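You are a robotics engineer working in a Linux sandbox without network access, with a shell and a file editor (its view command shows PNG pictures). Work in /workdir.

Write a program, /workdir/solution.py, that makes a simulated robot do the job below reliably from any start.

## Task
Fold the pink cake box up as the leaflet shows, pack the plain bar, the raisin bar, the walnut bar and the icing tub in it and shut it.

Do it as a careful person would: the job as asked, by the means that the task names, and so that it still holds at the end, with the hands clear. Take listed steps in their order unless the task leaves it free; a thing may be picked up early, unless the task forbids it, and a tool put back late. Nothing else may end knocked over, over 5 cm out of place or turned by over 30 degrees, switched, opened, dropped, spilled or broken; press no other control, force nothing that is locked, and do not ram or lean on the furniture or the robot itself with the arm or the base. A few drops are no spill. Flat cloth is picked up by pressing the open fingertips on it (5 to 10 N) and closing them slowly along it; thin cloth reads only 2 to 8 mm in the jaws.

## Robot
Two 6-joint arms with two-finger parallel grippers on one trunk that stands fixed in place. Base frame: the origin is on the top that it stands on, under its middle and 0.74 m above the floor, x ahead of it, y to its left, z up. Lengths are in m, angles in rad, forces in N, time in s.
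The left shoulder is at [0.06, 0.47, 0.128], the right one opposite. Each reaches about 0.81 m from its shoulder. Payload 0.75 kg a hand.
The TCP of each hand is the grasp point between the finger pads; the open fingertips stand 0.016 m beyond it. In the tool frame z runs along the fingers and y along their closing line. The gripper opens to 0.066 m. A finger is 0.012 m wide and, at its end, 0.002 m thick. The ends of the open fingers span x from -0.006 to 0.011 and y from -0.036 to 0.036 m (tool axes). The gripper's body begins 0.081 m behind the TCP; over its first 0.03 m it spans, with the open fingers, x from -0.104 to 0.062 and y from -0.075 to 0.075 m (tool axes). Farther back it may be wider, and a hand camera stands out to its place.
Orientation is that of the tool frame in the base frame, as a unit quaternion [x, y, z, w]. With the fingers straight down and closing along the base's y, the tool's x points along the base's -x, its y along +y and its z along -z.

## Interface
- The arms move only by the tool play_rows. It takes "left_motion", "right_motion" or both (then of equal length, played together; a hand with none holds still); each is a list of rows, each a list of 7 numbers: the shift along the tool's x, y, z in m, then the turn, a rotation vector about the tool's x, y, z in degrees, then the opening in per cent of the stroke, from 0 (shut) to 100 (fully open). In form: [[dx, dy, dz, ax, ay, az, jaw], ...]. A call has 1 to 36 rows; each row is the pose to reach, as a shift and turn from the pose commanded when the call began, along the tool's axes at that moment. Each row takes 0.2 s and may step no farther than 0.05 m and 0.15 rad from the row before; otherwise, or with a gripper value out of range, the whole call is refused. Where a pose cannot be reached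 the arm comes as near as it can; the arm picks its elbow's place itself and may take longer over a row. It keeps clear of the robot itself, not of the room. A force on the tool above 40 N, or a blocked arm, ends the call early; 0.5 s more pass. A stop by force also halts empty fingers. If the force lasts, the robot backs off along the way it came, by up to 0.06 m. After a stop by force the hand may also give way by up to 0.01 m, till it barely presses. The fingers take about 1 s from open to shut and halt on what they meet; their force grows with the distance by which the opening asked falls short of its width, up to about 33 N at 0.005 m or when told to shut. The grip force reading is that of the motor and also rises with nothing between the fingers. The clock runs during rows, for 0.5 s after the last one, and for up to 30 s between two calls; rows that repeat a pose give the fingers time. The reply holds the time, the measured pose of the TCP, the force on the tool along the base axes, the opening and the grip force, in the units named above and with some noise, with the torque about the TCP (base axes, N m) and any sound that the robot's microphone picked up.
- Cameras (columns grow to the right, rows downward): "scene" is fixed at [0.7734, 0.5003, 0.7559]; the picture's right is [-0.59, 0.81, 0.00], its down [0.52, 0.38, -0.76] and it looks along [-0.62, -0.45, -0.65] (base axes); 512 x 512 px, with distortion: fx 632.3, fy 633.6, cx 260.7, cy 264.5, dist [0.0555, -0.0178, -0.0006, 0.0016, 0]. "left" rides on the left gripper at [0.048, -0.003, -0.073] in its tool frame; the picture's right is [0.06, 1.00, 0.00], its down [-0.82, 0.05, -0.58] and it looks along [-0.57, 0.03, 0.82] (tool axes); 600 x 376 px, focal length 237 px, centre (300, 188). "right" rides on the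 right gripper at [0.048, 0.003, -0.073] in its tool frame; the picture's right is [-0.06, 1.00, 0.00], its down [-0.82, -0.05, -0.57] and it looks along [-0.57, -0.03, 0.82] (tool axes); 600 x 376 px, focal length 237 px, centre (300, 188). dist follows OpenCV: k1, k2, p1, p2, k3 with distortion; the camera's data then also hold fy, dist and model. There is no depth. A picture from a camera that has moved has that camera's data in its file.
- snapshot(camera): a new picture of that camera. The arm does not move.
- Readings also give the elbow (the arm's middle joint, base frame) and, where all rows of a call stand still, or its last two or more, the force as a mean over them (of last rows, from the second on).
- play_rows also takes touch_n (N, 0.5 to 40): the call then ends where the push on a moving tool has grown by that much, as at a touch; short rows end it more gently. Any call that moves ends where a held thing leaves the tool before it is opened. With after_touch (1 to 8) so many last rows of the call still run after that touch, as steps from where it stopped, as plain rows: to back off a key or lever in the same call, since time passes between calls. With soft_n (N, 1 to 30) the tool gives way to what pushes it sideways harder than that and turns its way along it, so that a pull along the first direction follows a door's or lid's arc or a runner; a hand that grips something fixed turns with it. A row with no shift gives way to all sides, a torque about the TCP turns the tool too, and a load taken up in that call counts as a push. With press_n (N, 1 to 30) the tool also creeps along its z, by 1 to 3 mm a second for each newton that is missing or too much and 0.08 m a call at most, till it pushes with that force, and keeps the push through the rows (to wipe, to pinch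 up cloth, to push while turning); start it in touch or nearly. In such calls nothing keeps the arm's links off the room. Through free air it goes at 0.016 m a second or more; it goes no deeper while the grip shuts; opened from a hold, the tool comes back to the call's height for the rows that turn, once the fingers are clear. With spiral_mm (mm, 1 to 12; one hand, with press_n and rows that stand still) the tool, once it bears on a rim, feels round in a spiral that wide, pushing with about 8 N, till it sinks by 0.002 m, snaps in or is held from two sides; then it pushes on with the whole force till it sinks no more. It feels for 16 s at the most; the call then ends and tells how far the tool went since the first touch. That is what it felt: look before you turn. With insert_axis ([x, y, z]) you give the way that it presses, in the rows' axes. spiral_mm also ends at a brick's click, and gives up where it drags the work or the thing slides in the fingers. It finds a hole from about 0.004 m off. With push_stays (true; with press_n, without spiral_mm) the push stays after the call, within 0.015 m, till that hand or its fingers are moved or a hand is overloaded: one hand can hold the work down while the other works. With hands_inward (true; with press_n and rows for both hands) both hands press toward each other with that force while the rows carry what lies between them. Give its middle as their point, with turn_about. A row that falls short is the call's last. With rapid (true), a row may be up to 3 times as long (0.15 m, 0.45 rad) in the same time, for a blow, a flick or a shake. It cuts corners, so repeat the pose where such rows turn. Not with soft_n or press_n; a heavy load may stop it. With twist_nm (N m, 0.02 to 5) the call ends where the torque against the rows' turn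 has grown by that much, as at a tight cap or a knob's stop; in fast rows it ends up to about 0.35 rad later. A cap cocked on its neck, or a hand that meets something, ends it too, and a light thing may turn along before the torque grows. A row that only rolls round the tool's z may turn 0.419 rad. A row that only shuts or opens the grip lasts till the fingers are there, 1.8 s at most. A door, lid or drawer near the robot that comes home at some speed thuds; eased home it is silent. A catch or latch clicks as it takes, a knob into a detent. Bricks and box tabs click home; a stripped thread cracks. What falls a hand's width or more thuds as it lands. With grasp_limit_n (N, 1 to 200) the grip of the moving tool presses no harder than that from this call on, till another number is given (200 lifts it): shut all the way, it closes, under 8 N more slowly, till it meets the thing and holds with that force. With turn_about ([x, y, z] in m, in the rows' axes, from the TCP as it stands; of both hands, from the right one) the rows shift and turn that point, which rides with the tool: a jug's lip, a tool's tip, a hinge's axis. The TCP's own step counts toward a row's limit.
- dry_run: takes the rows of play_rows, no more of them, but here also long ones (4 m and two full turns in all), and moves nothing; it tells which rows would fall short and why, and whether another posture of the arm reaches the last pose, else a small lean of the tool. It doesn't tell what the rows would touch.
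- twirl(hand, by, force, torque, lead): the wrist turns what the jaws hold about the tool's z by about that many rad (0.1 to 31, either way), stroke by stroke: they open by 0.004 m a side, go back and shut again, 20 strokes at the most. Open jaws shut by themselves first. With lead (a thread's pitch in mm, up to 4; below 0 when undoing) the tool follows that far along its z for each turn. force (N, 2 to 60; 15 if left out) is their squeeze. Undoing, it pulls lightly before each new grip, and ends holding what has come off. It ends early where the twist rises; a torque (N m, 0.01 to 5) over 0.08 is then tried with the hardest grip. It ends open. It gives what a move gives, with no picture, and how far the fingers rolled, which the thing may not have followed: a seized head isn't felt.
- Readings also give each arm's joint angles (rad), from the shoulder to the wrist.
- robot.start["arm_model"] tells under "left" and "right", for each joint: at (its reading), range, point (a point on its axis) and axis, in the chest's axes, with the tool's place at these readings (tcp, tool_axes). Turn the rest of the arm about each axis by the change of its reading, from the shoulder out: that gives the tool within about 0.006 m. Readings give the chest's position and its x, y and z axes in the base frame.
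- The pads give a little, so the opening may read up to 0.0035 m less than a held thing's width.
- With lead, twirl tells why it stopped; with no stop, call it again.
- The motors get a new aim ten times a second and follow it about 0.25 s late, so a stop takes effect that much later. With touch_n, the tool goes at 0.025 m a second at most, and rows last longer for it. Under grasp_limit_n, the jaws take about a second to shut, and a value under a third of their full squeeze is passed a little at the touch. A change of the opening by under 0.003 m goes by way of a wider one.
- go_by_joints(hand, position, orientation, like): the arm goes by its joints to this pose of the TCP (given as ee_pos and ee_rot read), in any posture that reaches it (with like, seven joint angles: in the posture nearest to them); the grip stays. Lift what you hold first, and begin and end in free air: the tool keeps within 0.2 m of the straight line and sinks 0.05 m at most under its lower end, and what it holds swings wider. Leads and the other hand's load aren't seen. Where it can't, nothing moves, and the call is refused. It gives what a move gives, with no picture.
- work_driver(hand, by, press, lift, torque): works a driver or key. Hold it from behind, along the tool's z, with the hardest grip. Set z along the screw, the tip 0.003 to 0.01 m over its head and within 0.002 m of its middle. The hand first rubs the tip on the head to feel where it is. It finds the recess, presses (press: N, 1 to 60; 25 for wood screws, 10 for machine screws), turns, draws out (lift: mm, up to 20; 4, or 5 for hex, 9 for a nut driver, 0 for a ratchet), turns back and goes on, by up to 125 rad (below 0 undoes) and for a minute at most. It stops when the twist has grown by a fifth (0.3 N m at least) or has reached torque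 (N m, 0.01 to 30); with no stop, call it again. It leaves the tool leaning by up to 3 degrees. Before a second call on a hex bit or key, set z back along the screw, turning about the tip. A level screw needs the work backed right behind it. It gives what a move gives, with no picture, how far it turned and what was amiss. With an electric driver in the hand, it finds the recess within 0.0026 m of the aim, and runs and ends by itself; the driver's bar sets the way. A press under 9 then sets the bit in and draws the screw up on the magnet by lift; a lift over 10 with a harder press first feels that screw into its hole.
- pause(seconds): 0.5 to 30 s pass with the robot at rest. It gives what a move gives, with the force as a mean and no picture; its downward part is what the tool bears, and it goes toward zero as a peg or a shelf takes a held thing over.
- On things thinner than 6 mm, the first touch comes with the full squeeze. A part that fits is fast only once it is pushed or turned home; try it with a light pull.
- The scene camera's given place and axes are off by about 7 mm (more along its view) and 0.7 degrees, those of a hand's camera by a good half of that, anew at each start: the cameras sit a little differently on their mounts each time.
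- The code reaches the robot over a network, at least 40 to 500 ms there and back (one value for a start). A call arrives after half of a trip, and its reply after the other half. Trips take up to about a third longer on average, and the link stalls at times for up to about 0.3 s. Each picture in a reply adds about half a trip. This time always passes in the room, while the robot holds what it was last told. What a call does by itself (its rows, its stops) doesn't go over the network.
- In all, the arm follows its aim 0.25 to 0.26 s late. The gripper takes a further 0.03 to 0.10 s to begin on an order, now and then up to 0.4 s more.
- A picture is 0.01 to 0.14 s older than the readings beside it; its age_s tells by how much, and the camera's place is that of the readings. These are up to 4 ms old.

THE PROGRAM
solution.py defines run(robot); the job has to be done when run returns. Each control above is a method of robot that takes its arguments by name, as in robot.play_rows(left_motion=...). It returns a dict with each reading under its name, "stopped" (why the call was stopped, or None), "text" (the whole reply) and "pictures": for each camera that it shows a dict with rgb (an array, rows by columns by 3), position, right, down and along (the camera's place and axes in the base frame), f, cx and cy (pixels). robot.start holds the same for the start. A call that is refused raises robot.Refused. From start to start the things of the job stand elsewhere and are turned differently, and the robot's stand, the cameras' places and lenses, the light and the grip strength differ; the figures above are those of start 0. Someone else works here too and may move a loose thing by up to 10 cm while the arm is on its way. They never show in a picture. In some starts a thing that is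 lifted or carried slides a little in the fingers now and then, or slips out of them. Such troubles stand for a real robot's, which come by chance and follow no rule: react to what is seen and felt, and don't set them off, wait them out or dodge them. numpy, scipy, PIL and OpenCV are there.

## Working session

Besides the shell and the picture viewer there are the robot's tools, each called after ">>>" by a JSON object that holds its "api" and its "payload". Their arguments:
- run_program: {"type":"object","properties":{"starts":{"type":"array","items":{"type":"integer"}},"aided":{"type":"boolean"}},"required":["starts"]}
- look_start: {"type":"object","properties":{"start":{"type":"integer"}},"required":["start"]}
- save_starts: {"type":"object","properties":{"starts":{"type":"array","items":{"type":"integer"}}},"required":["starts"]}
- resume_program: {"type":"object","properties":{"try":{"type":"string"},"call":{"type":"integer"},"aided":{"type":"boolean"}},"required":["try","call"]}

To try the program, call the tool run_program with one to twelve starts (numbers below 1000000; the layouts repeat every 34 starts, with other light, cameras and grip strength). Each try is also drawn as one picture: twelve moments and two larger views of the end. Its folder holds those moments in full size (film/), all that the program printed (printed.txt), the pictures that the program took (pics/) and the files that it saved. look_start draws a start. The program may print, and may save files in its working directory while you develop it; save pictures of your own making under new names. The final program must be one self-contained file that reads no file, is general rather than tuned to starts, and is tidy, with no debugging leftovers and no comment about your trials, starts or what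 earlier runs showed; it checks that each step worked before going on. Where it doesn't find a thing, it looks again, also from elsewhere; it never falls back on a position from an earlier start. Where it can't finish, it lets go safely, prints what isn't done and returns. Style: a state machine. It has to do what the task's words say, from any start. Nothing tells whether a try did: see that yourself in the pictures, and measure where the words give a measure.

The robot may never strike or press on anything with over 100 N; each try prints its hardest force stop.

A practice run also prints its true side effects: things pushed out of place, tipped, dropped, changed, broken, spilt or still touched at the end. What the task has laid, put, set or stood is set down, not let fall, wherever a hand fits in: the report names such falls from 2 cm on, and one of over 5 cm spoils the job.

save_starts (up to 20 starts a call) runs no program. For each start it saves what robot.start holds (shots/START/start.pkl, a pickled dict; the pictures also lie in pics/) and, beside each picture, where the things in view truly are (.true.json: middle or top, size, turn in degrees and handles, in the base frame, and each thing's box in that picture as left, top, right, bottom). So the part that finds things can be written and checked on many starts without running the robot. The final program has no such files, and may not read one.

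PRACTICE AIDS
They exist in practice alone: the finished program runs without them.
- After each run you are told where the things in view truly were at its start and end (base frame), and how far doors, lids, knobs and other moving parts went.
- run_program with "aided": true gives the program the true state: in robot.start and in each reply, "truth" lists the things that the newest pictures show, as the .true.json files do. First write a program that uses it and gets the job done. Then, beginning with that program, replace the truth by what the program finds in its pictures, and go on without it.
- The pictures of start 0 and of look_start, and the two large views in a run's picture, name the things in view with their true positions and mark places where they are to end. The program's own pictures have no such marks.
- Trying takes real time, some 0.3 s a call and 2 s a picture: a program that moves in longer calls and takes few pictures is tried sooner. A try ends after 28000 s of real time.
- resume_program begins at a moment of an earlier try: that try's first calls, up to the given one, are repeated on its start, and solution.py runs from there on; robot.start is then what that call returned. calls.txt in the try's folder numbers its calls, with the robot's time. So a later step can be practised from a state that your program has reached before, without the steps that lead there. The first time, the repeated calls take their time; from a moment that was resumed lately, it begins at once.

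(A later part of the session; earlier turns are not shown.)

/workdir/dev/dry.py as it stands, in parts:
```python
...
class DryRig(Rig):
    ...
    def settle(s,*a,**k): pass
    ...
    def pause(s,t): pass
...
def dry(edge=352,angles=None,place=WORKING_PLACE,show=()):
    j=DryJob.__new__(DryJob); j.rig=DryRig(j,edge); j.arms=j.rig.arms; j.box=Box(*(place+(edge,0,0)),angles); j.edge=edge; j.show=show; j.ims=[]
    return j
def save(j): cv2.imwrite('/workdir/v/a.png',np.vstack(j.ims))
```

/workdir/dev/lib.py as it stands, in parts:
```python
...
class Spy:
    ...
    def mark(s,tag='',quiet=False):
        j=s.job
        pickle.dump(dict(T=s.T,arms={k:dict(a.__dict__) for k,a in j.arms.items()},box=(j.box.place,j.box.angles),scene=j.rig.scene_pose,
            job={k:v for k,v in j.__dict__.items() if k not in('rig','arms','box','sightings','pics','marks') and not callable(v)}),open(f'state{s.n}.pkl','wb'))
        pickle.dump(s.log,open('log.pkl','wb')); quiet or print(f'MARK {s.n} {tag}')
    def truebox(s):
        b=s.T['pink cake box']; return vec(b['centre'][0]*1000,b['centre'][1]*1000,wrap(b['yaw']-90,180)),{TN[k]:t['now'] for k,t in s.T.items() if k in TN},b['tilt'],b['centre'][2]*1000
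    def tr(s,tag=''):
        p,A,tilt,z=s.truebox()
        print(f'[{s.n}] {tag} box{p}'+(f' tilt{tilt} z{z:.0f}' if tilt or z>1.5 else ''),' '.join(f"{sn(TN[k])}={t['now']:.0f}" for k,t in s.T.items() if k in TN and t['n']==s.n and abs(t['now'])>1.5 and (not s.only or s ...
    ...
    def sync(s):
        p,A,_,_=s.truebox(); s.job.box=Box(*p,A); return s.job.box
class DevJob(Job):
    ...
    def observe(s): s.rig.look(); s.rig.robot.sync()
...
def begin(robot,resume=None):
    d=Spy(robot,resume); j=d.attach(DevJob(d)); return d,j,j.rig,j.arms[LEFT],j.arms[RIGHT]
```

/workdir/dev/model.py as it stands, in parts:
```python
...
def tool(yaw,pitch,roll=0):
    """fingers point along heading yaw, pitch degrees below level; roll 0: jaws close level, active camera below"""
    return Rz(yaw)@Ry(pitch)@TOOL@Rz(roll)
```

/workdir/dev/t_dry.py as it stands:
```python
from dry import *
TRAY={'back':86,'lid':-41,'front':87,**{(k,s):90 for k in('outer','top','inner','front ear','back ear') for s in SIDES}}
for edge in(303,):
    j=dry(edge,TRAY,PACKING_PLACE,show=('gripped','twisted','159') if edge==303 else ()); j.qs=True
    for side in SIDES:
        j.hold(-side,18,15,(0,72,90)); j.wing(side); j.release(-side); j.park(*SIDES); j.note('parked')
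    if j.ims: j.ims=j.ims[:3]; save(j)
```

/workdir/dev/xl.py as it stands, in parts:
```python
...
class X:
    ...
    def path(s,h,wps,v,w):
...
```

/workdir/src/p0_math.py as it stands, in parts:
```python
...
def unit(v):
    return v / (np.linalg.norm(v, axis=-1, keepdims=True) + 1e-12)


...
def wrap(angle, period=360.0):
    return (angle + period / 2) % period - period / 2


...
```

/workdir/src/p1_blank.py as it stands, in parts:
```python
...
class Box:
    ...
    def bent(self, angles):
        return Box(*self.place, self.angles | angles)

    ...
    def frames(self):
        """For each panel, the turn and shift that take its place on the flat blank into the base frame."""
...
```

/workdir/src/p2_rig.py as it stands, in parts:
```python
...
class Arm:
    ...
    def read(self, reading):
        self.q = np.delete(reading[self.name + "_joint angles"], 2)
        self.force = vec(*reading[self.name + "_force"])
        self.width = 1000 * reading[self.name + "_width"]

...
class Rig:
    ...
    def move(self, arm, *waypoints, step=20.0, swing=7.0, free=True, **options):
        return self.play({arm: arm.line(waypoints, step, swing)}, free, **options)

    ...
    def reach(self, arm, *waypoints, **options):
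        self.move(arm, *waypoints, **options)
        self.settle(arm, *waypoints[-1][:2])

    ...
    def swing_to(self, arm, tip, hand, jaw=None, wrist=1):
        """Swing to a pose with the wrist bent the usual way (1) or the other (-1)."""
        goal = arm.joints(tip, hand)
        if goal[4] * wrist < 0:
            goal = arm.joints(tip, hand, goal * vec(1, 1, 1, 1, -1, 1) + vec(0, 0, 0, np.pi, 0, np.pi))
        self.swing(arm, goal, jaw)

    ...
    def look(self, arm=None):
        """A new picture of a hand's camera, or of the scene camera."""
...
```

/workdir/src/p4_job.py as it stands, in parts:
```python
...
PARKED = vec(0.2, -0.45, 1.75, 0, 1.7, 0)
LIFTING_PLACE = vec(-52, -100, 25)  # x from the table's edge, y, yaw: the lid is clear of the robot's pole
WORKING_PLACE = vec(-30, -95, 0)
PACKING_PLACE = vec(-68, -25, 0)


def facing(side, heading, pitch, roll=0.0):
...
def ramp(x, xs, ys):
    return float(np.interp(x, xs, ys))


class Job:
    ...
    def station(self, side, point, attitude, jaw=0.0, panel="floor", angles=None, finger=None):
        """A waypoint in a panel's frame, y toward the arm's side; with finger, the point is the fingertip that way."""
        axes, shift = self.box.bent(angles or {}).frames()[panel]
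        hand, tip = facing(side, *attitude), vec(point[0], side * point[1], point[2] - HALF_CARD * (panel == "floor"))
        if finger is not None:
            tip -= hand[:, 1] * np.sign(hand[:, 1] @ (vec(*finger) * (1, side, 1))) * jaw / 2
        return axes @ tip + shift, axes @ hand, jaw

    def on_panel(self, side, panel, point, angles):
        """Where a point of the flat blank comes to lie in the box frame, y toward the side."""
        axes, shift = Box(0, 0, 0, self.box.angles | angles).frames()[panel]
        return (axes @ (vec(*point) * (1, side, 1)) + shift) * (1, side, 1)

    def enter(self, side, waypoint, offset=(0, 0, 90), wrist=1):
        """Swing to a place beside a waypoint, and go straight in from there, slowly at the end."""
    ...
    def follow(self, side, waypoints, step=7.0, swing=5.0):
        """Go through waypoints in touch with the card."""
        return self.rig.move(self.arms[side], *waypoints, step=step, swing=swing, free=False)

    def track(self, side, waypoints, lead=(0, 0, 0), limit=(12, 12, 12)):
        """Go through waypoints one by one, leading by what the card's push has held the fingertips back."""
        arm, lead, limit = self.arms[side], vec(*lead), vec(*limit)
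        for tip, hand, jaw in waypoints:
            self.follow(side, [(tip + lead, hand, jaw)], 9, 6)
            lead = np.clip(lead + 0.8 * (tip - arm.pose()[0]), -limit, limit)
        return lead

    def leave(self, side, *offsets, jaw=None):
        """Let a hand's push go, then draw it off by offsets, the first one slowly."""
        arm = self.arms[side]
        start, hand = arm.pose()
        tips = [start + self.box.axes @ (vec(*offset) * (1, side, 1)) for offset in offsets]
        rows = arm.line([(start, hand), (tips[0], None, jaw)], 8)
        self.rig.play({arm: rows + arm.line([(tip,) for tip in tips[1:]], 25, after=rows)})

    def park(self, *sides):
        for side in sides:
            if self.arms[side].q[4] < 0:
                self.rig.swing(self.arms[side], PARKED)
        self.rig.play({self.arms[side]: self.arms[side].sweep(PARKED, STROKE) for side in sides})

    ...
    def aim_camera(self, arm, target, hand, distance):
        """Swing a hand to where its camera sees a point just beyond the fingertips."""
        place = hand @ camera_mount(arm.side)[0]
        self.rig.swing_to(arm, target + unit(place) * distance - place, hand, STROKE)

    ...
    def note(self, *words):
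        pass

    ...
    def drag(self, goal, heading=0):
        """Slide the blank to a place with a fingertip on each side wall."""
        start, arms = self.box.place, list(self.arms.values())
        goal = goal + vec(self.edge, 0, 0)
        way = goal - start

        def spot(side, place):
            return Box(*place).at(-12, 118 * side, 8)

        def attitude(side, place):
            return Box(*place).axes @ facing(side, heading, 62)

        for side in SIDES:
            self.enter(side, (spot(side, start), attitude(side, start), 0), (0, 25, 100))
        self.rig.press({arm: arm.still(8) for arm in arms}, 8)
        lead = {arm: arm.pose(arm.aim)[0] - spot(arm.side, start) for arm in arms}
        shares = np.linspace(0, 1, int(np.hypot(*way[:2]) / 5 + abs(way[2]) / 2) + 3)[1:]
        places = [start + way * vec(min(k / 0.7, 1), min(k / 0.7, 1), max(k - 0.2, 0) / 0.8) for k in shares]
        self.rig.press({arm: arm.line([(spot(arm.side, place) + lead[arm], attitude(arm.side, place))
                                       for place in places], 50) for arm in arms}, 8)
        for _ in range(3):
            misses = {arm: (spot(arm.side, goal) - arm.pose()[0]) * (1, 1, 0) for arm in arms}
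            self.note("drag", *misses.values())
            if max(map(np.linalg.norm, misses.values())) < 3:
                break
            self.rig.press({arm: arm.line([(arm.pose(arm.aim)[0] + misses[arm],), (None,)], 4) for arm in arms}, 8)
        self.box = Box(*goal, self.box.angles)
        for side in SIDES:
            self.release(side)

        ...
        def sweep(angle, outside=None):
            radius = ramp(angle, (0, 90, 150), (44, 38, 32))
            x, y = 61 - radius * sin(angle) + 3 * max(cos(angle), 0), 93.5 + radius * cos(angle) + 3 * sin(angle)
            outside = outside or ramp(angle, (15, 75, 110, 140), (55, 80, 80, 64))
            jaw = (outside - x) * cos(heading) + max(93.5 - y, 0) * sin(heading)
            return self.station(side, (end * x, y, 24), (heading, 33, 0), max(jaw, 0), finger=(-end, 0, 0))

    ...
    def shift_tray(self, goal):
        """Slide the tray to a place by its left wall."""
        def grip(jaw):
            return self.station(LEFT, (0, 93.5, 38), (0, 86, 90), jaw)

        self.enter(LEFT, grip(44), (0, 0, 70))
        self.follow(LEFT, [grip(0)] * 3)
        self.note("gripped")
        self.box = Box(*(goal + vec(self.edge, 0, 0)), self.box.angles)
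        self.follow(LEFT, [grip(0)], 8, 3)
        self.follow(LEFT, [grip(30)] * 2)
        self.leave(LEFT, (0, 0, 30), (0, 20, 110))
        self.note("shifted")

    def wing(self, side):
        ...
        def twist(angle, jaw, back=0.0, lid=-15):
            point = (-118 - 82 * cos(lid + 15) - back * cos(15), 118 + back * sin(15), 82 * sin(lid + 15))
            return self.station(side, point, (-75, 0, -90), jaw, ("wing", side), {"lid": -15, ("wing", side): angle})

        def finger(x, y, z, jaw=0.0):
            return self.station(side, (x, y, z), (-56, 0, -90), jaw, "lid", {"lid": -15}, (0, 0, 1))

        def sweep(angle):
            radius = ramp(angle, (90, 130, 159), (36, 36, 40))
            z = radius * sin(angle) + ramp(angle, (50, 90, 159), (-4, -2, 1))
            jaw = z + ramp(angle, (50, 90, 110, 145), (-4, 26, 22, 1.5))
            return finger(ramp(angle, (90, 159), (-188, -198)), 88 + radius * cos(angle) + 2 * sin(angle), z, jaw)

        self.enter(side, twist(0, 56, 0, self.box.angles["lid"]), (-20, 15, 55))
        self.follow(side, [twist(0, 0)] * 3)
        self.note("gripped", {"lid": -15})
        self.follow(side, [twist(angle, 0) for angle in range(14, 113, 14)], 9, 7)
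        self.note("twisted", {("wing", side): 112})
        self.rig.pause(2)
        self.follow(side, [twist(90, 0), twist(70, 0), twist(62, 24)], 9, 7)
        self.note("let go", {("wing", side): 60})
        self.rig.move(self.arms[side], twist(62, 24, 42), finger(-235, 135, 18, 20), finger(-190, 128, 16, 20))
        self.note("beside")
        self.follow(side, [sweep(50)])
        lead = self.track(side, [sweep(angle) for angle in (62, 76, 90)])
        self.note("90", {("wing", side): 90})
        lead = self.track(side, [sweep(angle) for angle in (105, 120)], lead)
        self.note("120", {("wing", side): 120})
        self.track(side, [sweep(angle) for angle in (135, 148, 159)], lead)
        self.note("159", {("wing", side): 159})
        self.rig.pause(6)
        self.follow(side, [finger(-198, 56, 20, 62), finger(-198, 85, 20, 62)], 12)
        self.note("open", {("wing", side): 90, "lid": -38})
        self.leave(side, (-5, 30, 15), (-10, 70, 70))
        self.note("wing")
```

>>> {"api": "resume_program", "payload": {"try": "035_start12", "call": 316, "aided": true}}

```text
start 12: the program ran to its end; ended at 693 s after 74 calls; force stops 0; side effects: none; picture: runs/036_start12/film.png
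truly, at the start (base frame, m): pink cake box middle [0.168, -0.125, 0.001], turned 85.0 degrees; plain bar middle [0.207, 0.283, 0.02], turned 98.0 degrees; pink cake box inside top [0.164, -0.125, 0.002], turned 85.0 degrees; raisin bar middle [0.134, 0.288, 0.02], turned 90.0 degrees; walnut bar middle [0.064, 0.27, 0.02], turned 99.0 degrees; icing tub middle [-0.006, 0.268, 0.021], turned 95.0 degrees; pink cake box left front ear middle [0.245, -0.253, 0.001], turned to -0.0 degrees (shut 90.0, open 0.0); pink cake box left inner wall middle [0.151, -0.31, 0.001], turned to 0.0 degrees (shut 90.0, open 0.0); pink cake box left wall top middle [0.154, -0.28, 0.001], turned to 0.0 degrees (shut 90.0, open 0.0); small cutting board middle [0.102, 0.278, 0.005], turned 95.0 degrees; pink cake box left outer wall middle [0.157, -0.249, 0.001], turned to 0.0 degrees (shut 90.0, open 0.0); pink cake box front wall middle [0.257, -0.133, 0.001], turned to 0.0 degrees (shut 90.0, open 0.0); pink cake box left back ear middle [0.07, -0.237, 0.001], turned to 0.0 degrees (shut 90.0, open 0.0)
truly, at the end (base frame, m): pink cake box middle [0.236, -0.023, 0.001], turned 87.0 degrees; plain bar middle [0.207, 0.283, 0.02], turned 98.0 degrees; pink cake box inside top [0.232, -0.022, 0.002], turned 87.0 degrees; raisin bar middle [0.134, 0.288, 0.02], turned 90.0 degrees; walnut bar middle [0.064, 0.27, 0.02], turned 99.0 degrees; icing tub middle [-0.006, 0.268, 0.021], turned 95.0 degrees; pink cake box left lid wing middle [0.156, -0.118, 0.121], turned to 53.3 degrees (shut 90.0, open 0.0); small cutting board middle [0.102, 0.278, 0.005], turned 95.0 degrees; pink cake box left wall top middle [0.23, -0.116, 0.058], turned to 84.6 degrees (shut 90.0, open 0.0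); pink cake box right lid wing middle [0.169, 0.08, 0.121], turned to 59.0 degrees (shut 90.0, open 0.0); pink cake box left outer wall middle [0.23, -0.118, 0.03], turned to 89.5 degrees (shut 90.0, open 0.0); pink cake box right wall top middle [0.241, 0.071, 0.058], turned to 86.6 degrees (shut 90.0, open 0.0); pink cake box right outer wall middle [0.241, 0.073, 0.03], turned to 89.5 degrees (shut 90.0, open 0.0)
truly, parts that move: pink cake box left front ear turns from 90 (shut) to 0 (open) degrees: -0 at the start, -0 to -0 on the way, -0 at the end; pink cake box left inner wall turns from 90 (shut) to 0 (open) degrees: 0 at the start, 0 to 0 on the way, 0 at the end; pink cake box left wall top turns from 90 (shut) to 0 (open) degrees: 0 at the start, 0 to 84.6 on the way, 84.6 at the end; pink cake box left outer wall turns from 90 (shut) to 0 (open) degrees: 0 at the start, 0 to 89.6 on the way, 89.5 at the end; pink cake box front wall turns from 90 (shut) to 0 (open) degrees: 0 at the start, 0 to 88.7 on the way, 88.6 at the end; pink cake box left back ear turns from 90 (shut) to 0 (open) degrees: 0 at the start, 0 to 0 on the way, 0 at the end; pink cake box left lid wing turns from 90 (shut) to 0 (open) degrees: 11.6 at the start, -0.5 to 109.9 on the way, 53.3 at the end; pink cake box tuck flap turns from 90 (shut) to 0 (open) degrees: -0 at the start, -0 to -0 on the way, -0 at the end
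[317]  box[236. -24.  -1.] top-=83 out-=90 out+=90 fe+=90 top+=85 wing-=12 wing+=-6
[327] gripped box[236. -24.  -1.] back=91 lid=-20
[327]     r tip[ -90.8 -118.7  136.9] F[ 2.5  1.  -4.9] w1
[327]     l tip[18.1 19.4  0.6] F[ 0.3 -1.2 15.3] w0
[329] twisted box[236. -24.  -1.] back=90 lid=-21 wing-=110
[329]     r tip[-63.3 -75.4 146.7] F[-0.3 -0.6 -1.6] w1
[332] let go box[236. -24.  -1.] back=90 lid=-36 wing-=61
[332]     r tip[ -67.  -102.9  145.4] F[0.7 3.7 1.6] w24
[334] beside box[236. -24.  -1.] back=90 lid=-36 wing-=61
[334]     r tip[ -83.9 -128.   126.4] F[ 0.  -0.2  1.9] w21
[339] 90 box[236. -24.  -1.] back=90 lid=-36 wing+=-6
[339]     r tip[-84.5 -89.1 125.7] F[-0.4 -2.1 -1.2] w61
[342] 120 box[235. -22.  -4.] back=91 lid=-30 wing-=60
[342]     r tip[-84.  -73.  130.2] F[ 0.4 -2.8 -1.1] w46
[342]     l tip[17.7 20.1  0.7] F[-0.   1.9 17.7] w0
[346] 159 box[235. -22.  -4.] back=91 lid=-21 wing-=53
[346]     r tip[-83.5 -51.7 135.4] F[ 0.1 -2.8 -0.1] w17
[349] open box[235. -22.  -4.] back=91 lid=-35 wing-=53
[349]     r tip[-101.2  -86.2  132.3] F[-0.4  2.9 -0.4] w62
[351] wing box[235. -22.  -4.] back=91 lid=-35 wing-=53 wing+=-6
[355]  box[236. -23.  -4.] wing-=53 wing+=-6
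MARK 355 wing
[362] gripped box[236. -22.  -4.] back=90 lid=-14
[362]     r tip[ 17.9 -18.2   0.2] F[ 0.5 -0.8 15.4] w0
[362]     l tip[-80.1 118.3 135.4] F[ 0.6  1.5 -5.1] w1
[364] twisted box[236. -22.  -4.] back=91 lid=-14 wing-=53 wing+=113
[364]     l tip[-52.   79.1 142.2] F[-2.8  6.2 -5.4] w1
[367] let go box[236. -22.  -4.] back=91 lid=-28 wing+=63
[367]     l tip[-53.7 102.1 145.2] F[ 2.5 -3.6 -0.3] w24
[369] beside box[236. -22.  -4.] back=91 lid=-29 wing+=62
[369]     l tip[-70.3 129.4 129. ] F[ 0.2 -1.   1.9] w21
[374] 90 box[236. -22.  -4.] back=91 lid=-30 wing-=53 wing+=62
[374]     l tip[-72.4  89.7 127.9] F[-0.7  2.  -1. ] w60
[377] 120 box[236. -23.  -3.] back=91 lid=-23 wing+=62
[377]     r tip[ 18.3 -18.5   0.6] F[-0.7 -0.8 16.7] w0
[377]     l tip[-70.5  72.7 131.1] F[-1.9  3.1 -0.5] w46
[381] 159 box[236. -23.  -3.] back=91 lid=-15 wing-=53 wing+=61
[381]     l tip[-71.8  51.6 137.3] F[-0.5  2.3 -0.2] w17
[384] open box[236. -23.  -3.] back=91 lid=-29 wing+=61
[384]     l tip[-89.9  83.9 134.5] F[ 0.5 -3.4 -0.2] w62
[386] wing box[236. -23.  -3.] back=91 lid=-29 wing+=59
[390]  box[236. -23.  -3.] wing-=53 wing+=59
MARK 390 wing
```

```bash
cd /workdir; python - <<'E'
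p='/workdir/src/p4_job.py'
s=open(p).read()
s=s.replace('''    def on_panel(self''','''    def fork(self, side, first, second, way, panel="floor", angles=None):
        """A waypoint that has the two fingertips at two points of a panel's frame, pointing about that way."""
        axes, shift = self.box.bent(angles or {}).frames()[panel]
        first, second, way = (axes @ (vec(*v) * (1, side, 1)) for v in (first, second, way))
        across = side * unit(first - second)
        along = unit(way - across * (way @ across))
        hand = np.column_stack([np.cross(across, along), across, along])
        return shift + (first + second) / 2, hand, float(np.linalg.norm(first - second))

    def on_panel(self''')
a=s.index('        def finger(x, y, z, jaw=0.0):'); b=s.index('        self.enter(side, twist(0, 56')
s=s[:a]+'''        def sweep(angle, lid=-15, gap=0.0, up=0.0):
            x, radius = ramp(angle, (90, 159), (-190, -198)) - up, ramp(angle, (130, 159), (36, 40))
            off = ramp(angle, (90, 159), (5, 1)) + gap
            y, z = 88 + radius * cos(angle) + off * sin(angle), radius * sin(angle) - off * cos(angle)
            return self.fork(side, (x, y, z), (x, min(y, 76) + gap, -1.5 - gap), (0.83, -0.56, 0), "lid", {"lid": lid})

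'''+s[b:]
a=s.index('        self.rig.move(self.arms[side], twist(62, 24, 42)'); b=s.index('        self.note("90", {("wing"')
s=s[:a]+'''        self.rig.move(self.arms[side], twist(62, 24, 42), sweep(50, -30, 22, 40), sweep(50, -30, 16))
        self.note("beside")
        self.follow(side, [sweep(50, -30, 6), sweep(55, -20)])
        lead = self.track(side, [sweep(angle) for angle in (62, 76, 90)])
'''+s[b:]
s=s.replace('''        self.follow(side, [finger(-198, 56, 20, 62), finger(-198, 85, 20, 62)], 12)
        self.note("open", {("wing", side): 90, "lid": -38})
        self.leave(side, (-5, 30, 15), (-10, 70, 70))''','''        self.follow(side, [sweep(135, -28), sweep(110, -38), sweep(85, -40, 12)], 12)
        self.note("open", {("wing", side): 90, "lid": -38})
        self.leave(side, (-5, 30, 15), (-10, 70, 70))''')
open(p,'w').write(s)
E
sed -i "s/show=('gripped','twisted','159')/show=('beside','90','open')/" dev/t_dry.py; cd dev; time python t_dry.py
```

```text
gripped r[-21, 55, 4] l[11, 44, 58] 
twisted r[-6, 83, -123] l[11, 44, 58] r.rail/tuck=9@6
let go r[-4, 67, -77] l[11, 44, 58] r.rail/tuck=12@7
beside r[-61, 68, 95] l[11, 44, 58] r.f+/wing-=10@8
90 r[-49, 40, 53] l[11, 44, 58] 
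120 r[-21, 29, 0] l[11, 44, 58] 
159 r[-24, 30, 5] l[11, 44, 58] r.rail/tuck=7@17
open r[-77, 62, 82] l[11, 44, 58] r.rail/tuck=10@18
wing r[-66, 75, 67] l[11, 44, 58] 
parked  
gripped r[13, 40, 53] l[-21, 56, 4] 
twisted r[13, 40, 53] l[-6, 88, -122] l.rail/tuck=9@27
let go r[13, 40, 53] l[-4, 69, -75] l.rail/tuck=12@28
beside r[13, 40, 53] l[-61, 68, 91] l.f-/wing+=10@29
90 r[13, 40, 53] l[-49, 40, 52] 
120 r[13, 40, 53] l[-23, 30, 3] 
159 r[13, 40, 53] l[-24, 31, 6] l.rail/tuck=7@38
open r[13, 40, 53] l[-78, 60, 79] l.rail/tuck=10@39 l.d405/pole=4@39
wing r[13, 40, 53] l[-68, 70, 66] 
parked  
real	0m50.027s
user	0m47.943s
sys	0m0.420s
```

```bash
cd /workdir; python - <<'E'
p='/workdir/src/p4_job.py'
s=open(p).read()
s=s.replace('''            return self.fork(side, (x, y, z), (x, min(y, 76) + gap, -1.5 - gap), (0.83, -0.56, 0), "lid", {"lid": lid})
''','''            lean = 76 * sin(lid + 15)
            return self.fork(side, (x, y, z + lean), (x, min(y, 76) + gap, lean - 1.5 - gap), (0.83, -0.56, 0),
                             "lid", {"lid": -15})
''')
open(p,'w').write(s)
E
```

```text
(no output)
```

>>> {"api": "resume_program", "payload": {"try": "035_start12", "call": 316, "aided": true}}

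```text
start 12: the program ran to its end; ended at 703 s after 78 calls; force stops 0; side effects: none; picture: runs/037_start12/film.png
truly, at the start (base frame, m): pink cake box middle [0.168, -0.125, 0.001], turned 85.0 degrees; plain bar middle [0.207, 0.283, 0.02], turned 98.0 degrees; pink cake box inside top [0.164, -0.125, 0.002], turned 85.0 degrees; raisin bar middle [0.134, 0.288, 0.02], turned 90.0 degrees; walnut bar middle [0.064, 0.27, 0.02], turned 99.0 degrees; icing tub middle [-0.006, 0.268, 0.021], turned 95.0 degrees; pink cake box left front ear middle [0.245, -0.253, 0.001], turned to -0.0 degrees (shut 90.0, open 0.0); pink cake box left inner wall middle [0.151, -0.31, 0.001], turned to 0.0 degrees (shut 90.0, open 0.0); pink cake box left wall top middle [0.154, -0.28, 0.001], turned to 0.0 degrees (shut 90.0, open 0.0); small cutting board middle [0.102, 0.278, 0.005], turned 95.0 degrees; pink cake box left outer wall middle [0.157, -0.249, 0.001], turned to 0.0 degrees (shut 90.0, open 0.0); pink cake box front wall middle [0.257, -0.133, 0.001], turned to 0.0 degrees (shut 90.0, open 0.0); pink cake box left back ear middle [0.07, -0.237, 0.001], turned to 0.0 degrees (shut 90.0, open 0.0)
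truly, at the end (base frame, m): pink cake box middle [0.236, -0.023, 0.001], turned 89.0 degrees; plain bar middle [0.207, 0.283, 0.02], turned 98.0 degrees; pink cake box inside top [0.232, -0.023, 0.002], turned 89.0 degrees; raisin bar middle [0.134, 0.288, 0.02], turned 90.0 degrees; walnut bar middle [0.064, 0.27, 0.02], turned 99.0 degrees; icing tub middle [-0.006, 0.268, 0.021], turned 95.0 degrees; small cutting board middle [0.102, 0.278, 0.005], turned 95.0 degrees; pink cake box left lid wing middle [0.162, -0.107, 0.123], turned to 93.3 degrees (shut 90.0, open 0.0); pink cake box left wall top middle [0.234, -0.117, 0.058], turned to 84.7 degrees (shut 90.0, open 0.0); pink cake box left outer wall middle [0.234, -0.119, 0.03], turned to 89.5 degrees (shut 90.0, open 0.0); pink cake box right lid wing middle [0.167, 0.064, 0.123], turned to 95.0 degrees (shut 90.0, open 0.0); pink cake box right wall top middle [0.239, 0.071, 0.058], turned to 86.7 degrees (shut 90.0, open 0.0); pink cake box right outer wall middle [0.239, 0.073, 0.03], turned to 89.5 degrees (shut 90.0, open 0.0)
truly, parts that move: pink cake box left front ear turns from 90 (shut) to 0 (open) degrees: -0 at the start, -0 to -0 on the way, -0 at the end; pink cake box left inner wall turns from 90 (shut) to 0 (open) degrees: 0 at the start, 0 to 0 on the way, 0 at the end; pink cake box left wall top turns from 90 (shut) to 0 (open) degrees: 0 at the start, 0 to 84.7 on the way, 84.7 at the end; pink cake box left outer wall turns from 90 (shut) to 0 (open) degrees: 0 at the start, 0 to 89.6 on the way, 89.5 at the end; pink cake box front wall turns from 90 (shut) to 0 (open) degrees: 0 at the start, 0 to 88.7 on the way, 88.6 at the end; pink cake box left back ear turns from 90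 (shut) to 0 (open) degrees: 0 at the start, 0 to 0 on the way, 0 at the end; pink cake box left lid wing turns from 90 (shut) to 0 (open) degrees: 11.6 at the start, -0.2 to 162 on the way, 93.3 at the end; pink cake box right lid wing turns from 90 (shut) to 0 (open) degrees: -6.4 at the start, -6.5 to 160.9 on the way, 95 at the end
[317]  box[236. -24.  -1.] top-=83 out-=90 out+=90 top+=85 wing-=12 wing+=-6
[327] gripped box[236. -24.  -1.] back=90 lid=-20
[327]     r tip[ -90.8 -118.9  137. ] F[ 2.5  1.  -5.7] w1
[327]     l tip[17.4 18.8  1.7] F[ 0.5 -1.  16.1] w0
[329] twisted box[236. -24.  -1.] back=90 lid=-21 wing-=109
[329]     r tip[-62.5 -75.3 147. ] F[ 0.1 -0.7 -0.2] w1
[332] let go box[236. -24.  -1.] back=90 lid=-36 wing-=60
[332]     r tip[ -66.9 -102.4  146.6] F[0.3 2.4 0.8] w24
[334] beside box[236. -24.  -1.] back=90 lid=-36 wing-=60
[334]     r tip[-108.1 -109.4  118.7] F[-0.1 -0.2  1.8] w48
[339] 90 box[236. -24.  -1.] back=91 lid=-23 wing-=83
[339]     r tip[-72.4 -85.  131.7] F[-0.7  2.6 -1. ] w41
[342] 120 box[236. -24.  -1.] back=91 lid=-24 wing-=117
[342]     r tip[-74.9 -72.7 132. ] F[-0.8 -3.9 -0.6] w35
[346] 159 box[236. -24.  -1.] back=91 lid=-23 wing-=162
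[346]     r tip[-85.1 -50.6 136.2] F[ 0.1 -3.  -0.5] w14
[349] open box[236. -24.  -1.] back=91 lid=-38 wing-=93
[349]     r tip[-110.2  -98.9  117.2] F[0.1 0.  1.4] w52
[351] wing box[236. -24.  -1.] back=91 lid=-38 wing-=93 wing+=-6
[355]  box[236. -24.  -1.] wing-=93 wing+=-6
MARK 355 wing
[366] gripped box[236. -23.  -2.] back=90 lid=-15 wing-=93
[366]     r tip[ 17.6 -16.2   0.3] F[ 0.2 -1.  15.5] w0
[366]     l tip[-79.9 118.2 139.5] F[-0.8 -0.3 -7.6] w1
[368] twisted box[236. -23.  -2.] back=91 lid=-14 wing-=93 wing+=113
[368]     l tip[-52.4  80.1 145.2] F[-3.6  9.7 -2.5] w1
[371] let go box[236. -23.  -1.] back=91 lid=-28 wing-=93 wing+=63
[371]     l tip[-54.8 101.9 145.5] F[ 1.5 -4.   0.3] w24
[373] beside box[236. -23.  -1.] back=91 lid=-29 wing-=93 wing+=63
[373]     l tip[-98.2 109.7 122.2] F[0.2 0.2 0.9] w47
[378] 90 box[236. -23.  -1.] back=91 lid=-14 wing-=93 wing+=91
[378]     l tip[-58.9  84.6 132.6] F[ 0.7 -2.6 -0.7] w41
[381] 120 box[236. -23.  -1.] back=91 lid=-16 wing-=93 wing+=123
[381]     l tip[-61.5  72.5 133.7] F[ 0.2  3.1 -1.4] w35
[385] 159 box[236. -23.  -1.] back=91 lid=-16 wing-=93 wing+=161
[385]     l tip[-71.6  50.7 137.9] F[-0.9  4.3 -0.1] w17
[388] open box[236. -23.  -1.] back=91 lid=-31 wing-=93 wing+=95
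[388]     l tip[-96.5  98.7 124.7] F[-0.3 -2.2 -0.6] w52
[390] wing box[236. -23.  -1.] back=91 lid=-31 wing-=93 wing+=95
[394]  box[236. -23.  -1.] wing-=93 wing+=95
MARK 394 wing
```

```bash
cd /workdir
python - <<'E'
p='/workdir/src/p4_job.py'
s=open(p).read()
s=s.replace('''LIFTING_PLACE = vec(-52, -100, 25)  # x from the table's edge, y, yaw: the lid is clear of the robot's pole
WORKING_PLACE = vec(-30, -95, 0)
PACKING_PLACE = vec(-68, -25, 0)
''','''LIFTING_PLACE = vec(-52, -100, 25)  # x from the table's edge, y, yaw: the lid is clear of the robot's pole
WORKING_PLACE = vec(-30, -95, 0)
PACKING_PLACE = vec(235, -10, 0)
SLOTS = {"plain bar": (-20, -41), "raisin bar": (-20, 41), "walnut bar": (16, -36), "icing tub": (22, 42)}
''')
s=s.replace("Box(*(goal + vec(self.edge, 0, 0)), self.box.angles)\n        self.follow(LEFT, [grip(0)], 8, 3)","Box(*goal, self.box.angles)\n        self.follow(LEFT, [grip(0)], 8, 3)")
s+='''

    def pack(self, name, place, heading):
        """Carry a thing into the box; those of the back row are then nudged up to the back wall."""
        arm, (x, y), tub = self.arms[LEFT], SLOTS[name], name == "icing tub"
        width = 46 if tub else 40
        hand, tip = tool(heading, 90), place + 8 * UP
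        self.rig.swing_to(arm, tip + 70 * UP, hand, width + 18)
        self.rig.reach(arm, (tip + 20 * UP, hand))
        self.rig.move(arm, (tip, hand), step=5)
        self.rig.settle(arm, tip, hand)
        self.rig.move(arm, (None, None, 0), grasp_limit_n=15)
        self.note("gripped")

        def at(x, z, tilt, jaw=0.0):
            return self.box.at(x, y, z), self.box.axes @ ry(np.radians(tilt)) @ tool(0 if tub else -90, 90), jaw

        tilt = 8 if x < 0 else 0 if tub else -4
        self.rig.move(arm, (tip + 30 * UP,), step=10)
        self.rig.move(arm, (self.box.at(15, 165, 55), at(0, 0, 0)[1]), (self.box.at(15, 150, 85),), at(15, 85, 0))
        self.note("over")
        self.rig.reach(arm, at(x, 72, tilt))
        self.rig.reach(arm, at(x, 38, tilt), step=10)
        self.rig.move(arm, at(x, 11 + abs(tilt) / 3, tilt), step=5)
        self.note("down")
        self.rig.move(arm, (None, None, width + 7), (None,), grasp_limit_n=200)
        self.note("open")
        if x < 0:
            self.follow(LEFT, [at(x + 2, 20, 22, width + 7), at(-39, 22, 26, width + 3)], 5)
            self.note("nudged")
            self.rig.move(arm, at(-30, 36, 26, width), at(0, 100, 12, width), step=12)
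        else:
            self.rig.move(arm, at(x, 35, tilt, width + 7), at(x, 100, 0, width + 7), step=12)
        self.note("packed")

    def crease(self):
        """Grip the tuck by its corner and roll it and the lid forward, which creases both."""
        def grip(lid, tuck, jaw=0.0):
            return self.station(RIGHT, (-272, 67, 0), (-15, 0, -90), jaw, "tuck", {"lid": lid, "tuck": tuck})

        start = vec(self.box.angles["lid"], self.box.angles["tuck"])
        self.enter(RIGHT, grip(*start, 62), (0, 50, 15), -1)
        self.follow(RIGHT, [grip(*start)] * 3)
        self.note("gripped")
        self.follow(RIGHT, [grip(*angles) for angles in np.linspace(start, (20, 50), 6)], 12, 8)
        self.note("half", {"lid": 20, "tuck": 50})
        self.follow(RIGHT, [grip(*angles) for angles in np.linspace((20, 50), (52, 84), 5)], 9, 6)
        self.note("rolled", {"lid": 52, "tuck": 84})
        self.rig.pause(3)
        self.follow(RIGHT, [grip(42, 70), grip(33, 56), grip(27, 46), grip(27, 46, 40)], 12, 8)
        self.note("let go", {"lid": 27, "tuck": 46})
        self.leave(RIGHT, (0, 35, 0), (0, 70, 60))

    def shut(self):
        """Straddle the tuck's crease, bend the tuck in behind the front wall and press the lid home."""
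        def straddle(lid, tuck, gap=0.0):
            angles = {"lid": lid, "tuck": tuck}
            on_lid = self.on_panel(RIGHT, "lid", (-218, 0, -2 - gap), angles)
            on_tuck = self.on_panel(RIGHT, "tuck", (-272, 0, -2 - gap), angles)
            return self.fork(RIGHT, on_tuck, on_lid, np.cross((0, 1, 0), unit(on_tuck - on_lid)) - vec(0, 0.6, 0))

        def flat(lid, tilt):
            on_lid = self.on_panel(RIGHT, "lid", (-218, 0, -2), {"lid": lid})
            across = vec(cos(tilt), 0, -sin(tilt))
            return self.fork(RIGHT, on_lid + 44 * across, on_lid, np.cross((0, 1, 0), across) - vec(0, 0.6, 0))

        self.enter(LEFT, self.station(LEFT, (-70, 0, 25), (-45, 50, 0)), (-30, 30, 70))
        start = vec(self.box.angles["lid"], self.box.angles["tuck"])
        self.enter(RIGHT, straddle(*start, 12), (-10, 30, 50))
        self.follow(RIGHT, [straddle(*start)])
        self.note("astride")
        lead = self.track(RIGHT, [straddle(*angles) for angles in np.linspace(start, (52, 100), 5)[1:]])
        self.note("bent", {"lid": 52, "tuck": 100})
        lead = self.track(RIGHT, [straddle(57, 112), straddle(62, 114)], lead)
        self.note("over", {"lid": 62, "tuck": 114})
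        lead = self.track(RIGHT, [straddle(67, 113), straddle(72, 111)], lead)
        self.note("in", {"lid": 72, "tuck": 111})
        self.track(RIGHT, [flat(73, 40), flat(75, 20), flat(78, 0)], lead)
        self.note("turned", {"lid": 78, "tuck": 98})
        self.track(RIGHT, [flat(83, -5), flat(88, -5), flat(92, -5), flat(92, -5)])
        self.note("pressed", {"lid": 90, "tuck": 90})
        self.rig.pause(5)
        self.leave(RIGHT, (0, 0, 25), (0, 30, 100))
        self.leave(LEFT, (-15, 10, 10), (-30, 40, 90))
        self.note("shut")
'''
open(p,'w').write(s)
E
cat > dev/t_dry.py <<'E'
from dry import *
TRAY={'back':90,'lid':-31,'front':88,**{(k,s):90 for k in('outer','top','inner','front ear','back ear','wing') for s in SIDES}}
j=dry(352,TRAY,PACKING_PLACE-(352,0,0),show=('rolled','astride','in','pressed')); j.qs=True
for name,pl,h in(('plain bar',vec(285,250,10),-115),('raisin bar',vec(134,325,10),-65),('walnut bar',vec(64,300,10),-115),('icing tub',vec(0,320,10),-100)):
    j.pack(name,pl,h)
j.park(*SIDES); j.note('parked'); j.crease(); j.park(*SIDES); j.note('parked'); j.shut(); j.park(*SIDES); j.note('parked')
save(j)
E
cd dev; time python t_dry.py | sed 's/l\.f[+-]\/items=[0-9-]*@[0-9]*//g'
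```

```text
gripped l[0, 51, -71]  
over l[0, 91, -20]  
down l[8, 81, -21] 
open l[8, 81, -21] l.f-/back=6@10 l.f-/lid=6@10
nudged l[24, 92, -25] 
packed l[11, 101, -21] l.f-/back=5@12 l.f-/lid=7@12
gripped l[0, 50, -2] l.SELF=-9@15  
over l[0, 77, -23] l.SELF=-9@17  
down l[8, 68, -26] 
open l[8, 68, -26] l.f-/back=6@22 l.f-/lid=6@22
nudged l[23, 80, -35] 
packed l[11, 85, -28] l.f-/back=5@24 l.f-/lid=7@24
gripped l[0, 50, -26] l.SELF=0@28   l.f-/wing+=5@25 l.f+/wing+=5@25 l.f-/lid=11@25
over l[0, 89, -20] l.SELF=0@29   l.d405/wing+=1@30
down l[-4, 75, -18] 
open l[-4, 75, -18] l.f+/front=7@34
packed l[0, 92, -20] l.f+/front=10@35
gripped l[0, 50, 12] l.SELF=-12@38   l.d405/pole=1@36 l.f-/lid=1@36 l.f-/tuck=5@36 l.f+/lid=11@36 l.f+/tuck=1@36
over l[0, 76, 67] l.SELF=-12@40  
down l[0, 65, 66] 
open l[0, 65, 66] l.f+/fe+=5@45 l.f+/out+=7@45 l.f+/top+=3@45 l.f+/in+=2@45
packed l[0, 79, 66] l.f+/fe+=9@46 l.f+/out+=11@46 l.f+/top+=7@46 l.f+/in+=6@46
parked  
gripped r[13, -28, -42] r.sing=2@48
half r[-76, -70, 113] 
rolled r[-64, -91, 155] r.d405/table=9@52
let go r[-77, -72, 115] 
parked  r.sing=0@55
astride r[-39, 35, 3] l[-59, 31, 92] l.rail/pole=-5@58 l.f+/lid=0@57 l.f+/tuck=10@57 l.f+/wing+=1@57 l.f-/lid=1@57 l.f-/wing+=7@57 l.f+/back=5@58 l.f-/back=6@58 l.rail/lid=12@58 hands.f+=1@60 hands.rail=18@61 r.f+/lid=10@60 r.f-/tuck=11@60
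bent r[44, 67, -49] l[-59, 31, 92] hands.f+=1@62 hands.rail=18@62 r.cam/tuck=4@65 r.rail/tuck=5@65
over r[56, 82, -48] l[-59, 31, 92] 
in r[60, 86, -48] l[-59, 31, 92] 
turned r[26, 41, -50] l[-59, 31, 92] 
pressed r[23, 33, -50] l[-59, 31, 92] 
shut r[18, 48, -45] l[-46, 42, 78] r.f+/lid=0@77 l.f+/back=5@78 l.f+/lid=7@78 l.f-/back=6@78 l.rail/pole=-10@78
parked  
real	0m49.852s
user	0m49.269s
sys	0m0.539s
```

```bash
cd /workdir; python - <<'E'
p='/workdir/src/p4_job.py'
s=open(p).read()
s=s.replace("self.station(LEFT, (-70, 0, 25), (-45, 50, 0)), (-30, 30, 70))","self.station(LEFT, (-70, 18, 24), (-18, 38, -90)), (-25, 110, 60))")
s=s.replace("self.leave(LEFT, (-15, 10, 10), (-30, 40, 90))","self.leave(LEFT, (-8, 20, 12), (-20, 110, 80))")
s=s.replace('''        self.note("packed")''','''        self.rig.move(arm, (self.box.at(20, 150, 105), at(0, 0, 0)[1]), step=30)
        self.note("packed")''')
s=s.replace("(-218, 0, ","(-218, -8, ").replace("(-272, 0, -2 - gap)","(-272, -8, -2 - gap)")
open(p,'w').write(s)
E
cat > dev/t_dry.py <<'E'
from dry import *
TRAY={'back':90,'lid':27,'tuck':46,'front':88,**{(k,s):90 for k in('outer','top','inner','front ear','back ear','wing') for s in SIDES}}
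j=dry(352,TRAY,PACKING_PLACE-(352,0,0),show=('astride','bent','in','pressed')); j.qs=True
j.shut(); j.park(*SIDES); j.note('parked')
save(j)
E
cd dev; time python t_dry.py
```

```text
astride r[-38, 36, 3] l[-159, 18, 75] l.sing=11@1 l.d405/pole=6@2 l.f+/back=0@2 l.f+/lid=0@2 l.f+/wing+=7@2 l.f-/back=0@2 l.f-/lid=0@2 l.f-/be+=2@2 l.f-/wing+=1@2 l.f-/out+=2@2 l.f-/top+=3@2 l.f-/in+=4@2 l.cam/lid=9@2 l.cam/wing+=9@2 r.f+/lid=10@4 r.f-/tuck=11@4
bent r[44, 67, -48] l[-159, 18, 75] r.cam/tuck=2@8 r.rail/tuck=5@9
over r[56, 82, -47] l[-159, 18, 75] 
in r[60, 86, -46] l[-159, 18, 75] 
turned r[25, 41, -49] l[-159, 18, 75] 
pressed r[22, 34, -48] l[-159, 18, 75] 
shut r[17, 49, -44] l[-109, 7, 24] r.f+/lid=0@21 l.sing=7@22 l.f+/back=0@22 l.f+/lid=1@22 l.f-/back=0@22 l.f-/lid=1@22 l.f-/be+=2@22 l.f-/wing+=2@22 l.f-/out+=2@22 l.f-/top+=3@22 l.f-/in+=4@22 l.d405/pole=6@22
parked  l.sing=10@23
real	0m16.125s
user	0m16.135s
sys	0m0.148s
```

View /workdir/v/a.png

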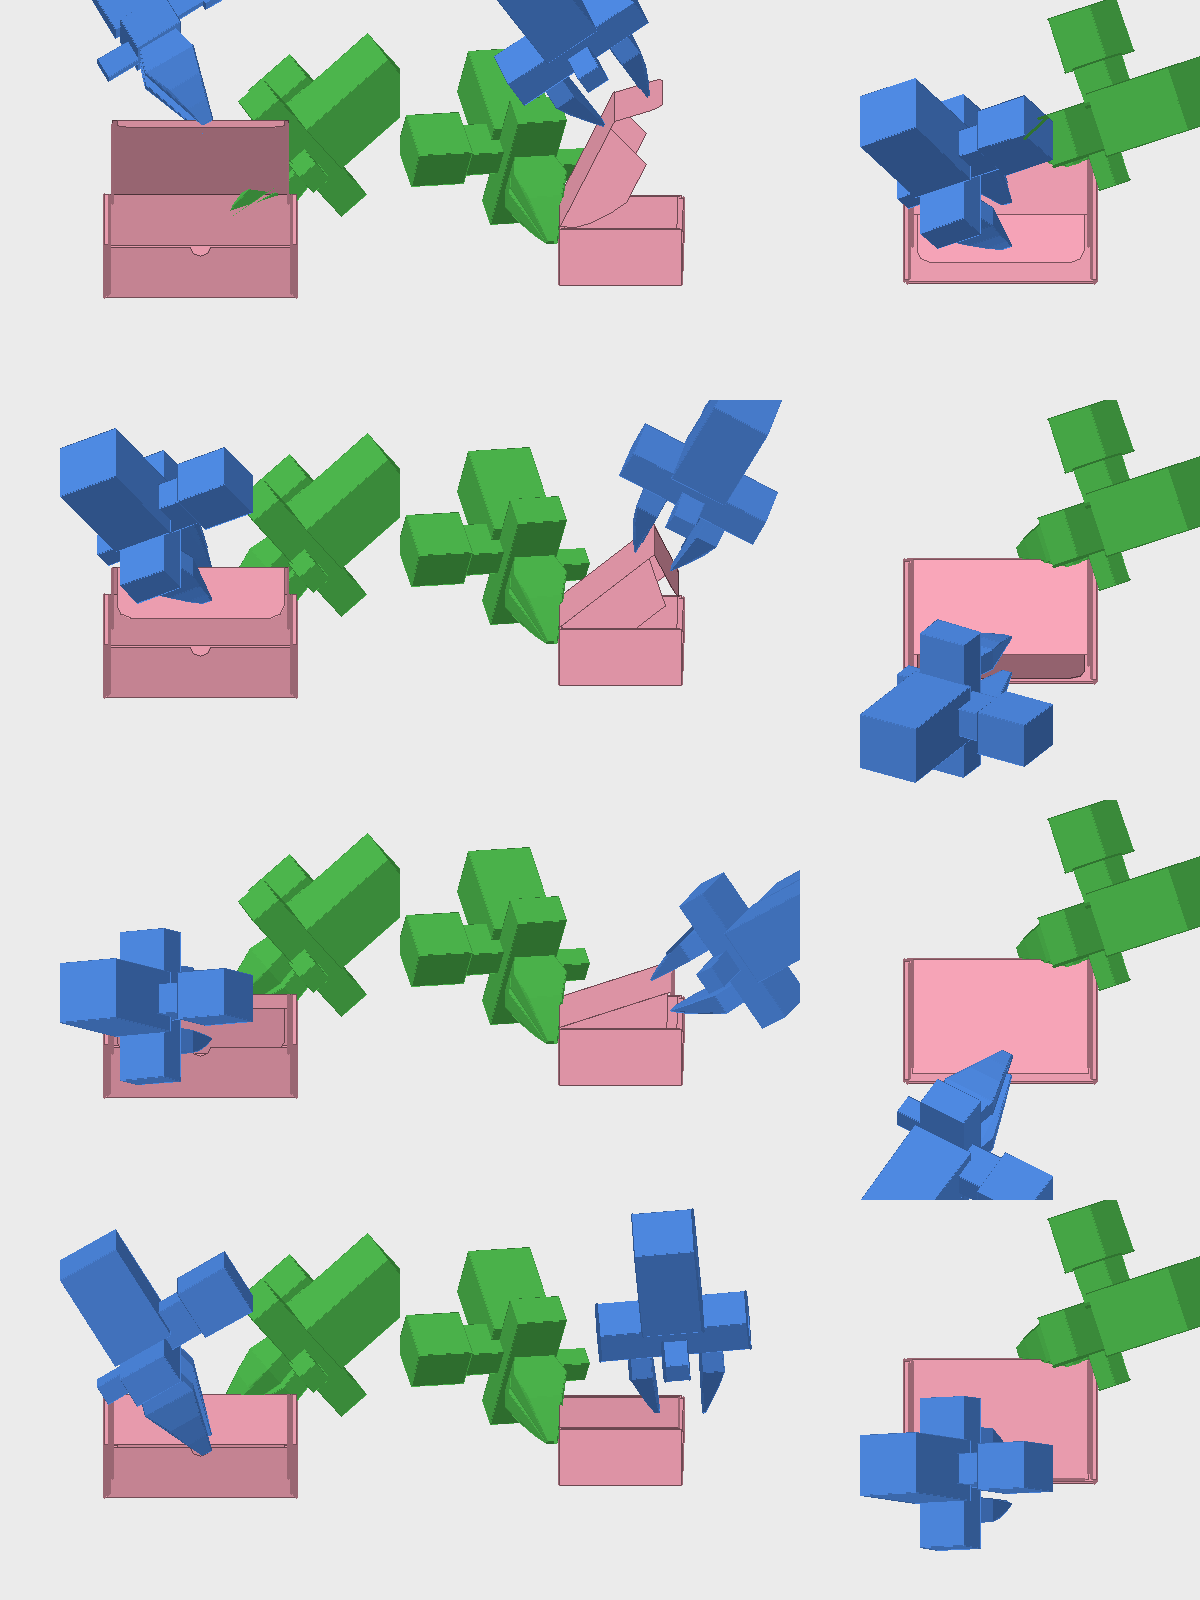

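```bash
cd /workdir; python - <<'E'
p='/workdir/src/p4_job.py'
s=open(p).read()
s=s.replace("self.station(LEFT, (-70, 18, 24), (-18, 38, -90)), (-25, 110, 60))","self.station(LEFT, (-70, 40, 28), (-38, 50, 90)), (-35, 90, 70))")
s=s.replace("self.leave(LEFT, (-8, 20, 12), (-20, 110, 80))","self.leave(LEFT, (-10, 15, 15), (-30, 90, 90))")
s=s.replace("(-218, -8, ","(-218, -28, ").replace("(-272, -8, -2 - gap)","(-272, -28, -2 - gap)")
open(p,'w').write(s)
E
cd dev; time python t_dry.py; cd ..
cat >> dev/lib.py <<'E'
def item(d,name):
    t=d.T[name]; return vec(t['centre'][0]*1000,t['centre'][1]*1000,t['foot_top_z'][0]*1000),(-90 if 'tub' in name else wrap(t['yaw']+90,180)-90)
def items(d):
    b=Box(*d.truebox()[0])
    print('items',' | '.join(f"{n[:3]}{b.axes.T@(1000*vec(*d.T[n]['centre'])-b.at(0,0,0))} y{wrap(d.T[n]['yaw']-90-b.place[2],180):.0f} t{d.T[n]['tilt']}" for n in SLOTS if n in d.T and d.T[n]['n']>=d.n-1))
E
cat > solution.py <<'E'
import sys; sys.path.insert(0,'/workdir/dev')
from lib import *
def run(robot):
    d,j,rig,L,R=begin(robot,('037_start12',394)); j.observe(); d.tr()
    j.pics=j.marks=True; d.only=('lid','wing','tuck')
    for name in SLOTS:
        place,h=item(d,name)
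        j.aim_camera(L,place+10*UP,tool(-90,90),170); rig.look(L)
        j.pack(name,place,h); j.aim_camera(L,j.box.at(0,0,20),tool(-90,80),230); rig.look(L); items(d); d.sync()
        rig.move(L,(j.box.at(20,150,140),tool(-90,90)))
    j.park(*SIDES); j.observe(); d.tr(); d.mark('packed')
    j.crease(); j.park(*SIDES); j.observe(); d.tr(); d.mark('creased')
E
```

```text
astride r[-38, 37, 3] l[-67, 23, -177] dq=-298@2 l.q5=-5@2 l.f+/back=5@2 l.f-/back=4@2 l.f-/lid=4@2 r.f+/lid=10@4 r.f-/tuck=11@4
bent r[43, 68, -45] l[-67, 23, -177] r.cam/tuck=0@9 r.rail/tuck=6@9
over r[56, 82, -44] l[-67, 23, -177] 
in r[61, 86, -43] l[-67, 23, -177] 
turned r[24, 42, -46] l[-67, 23, -177] 
pressed r[20, 35, -45] l[-67, 23, -177] 
shut r[16, 49, -41] l[-45, 36, 162] dq=-296@22 r.f+/lid=0@21 l.q5=-5@22 l.f+/back=5@22 l.f-/back=4@22 l.f-/lid=5@22
parked  
real	0m17.235s
user	0m17.176s
sys	0m0.192s
```

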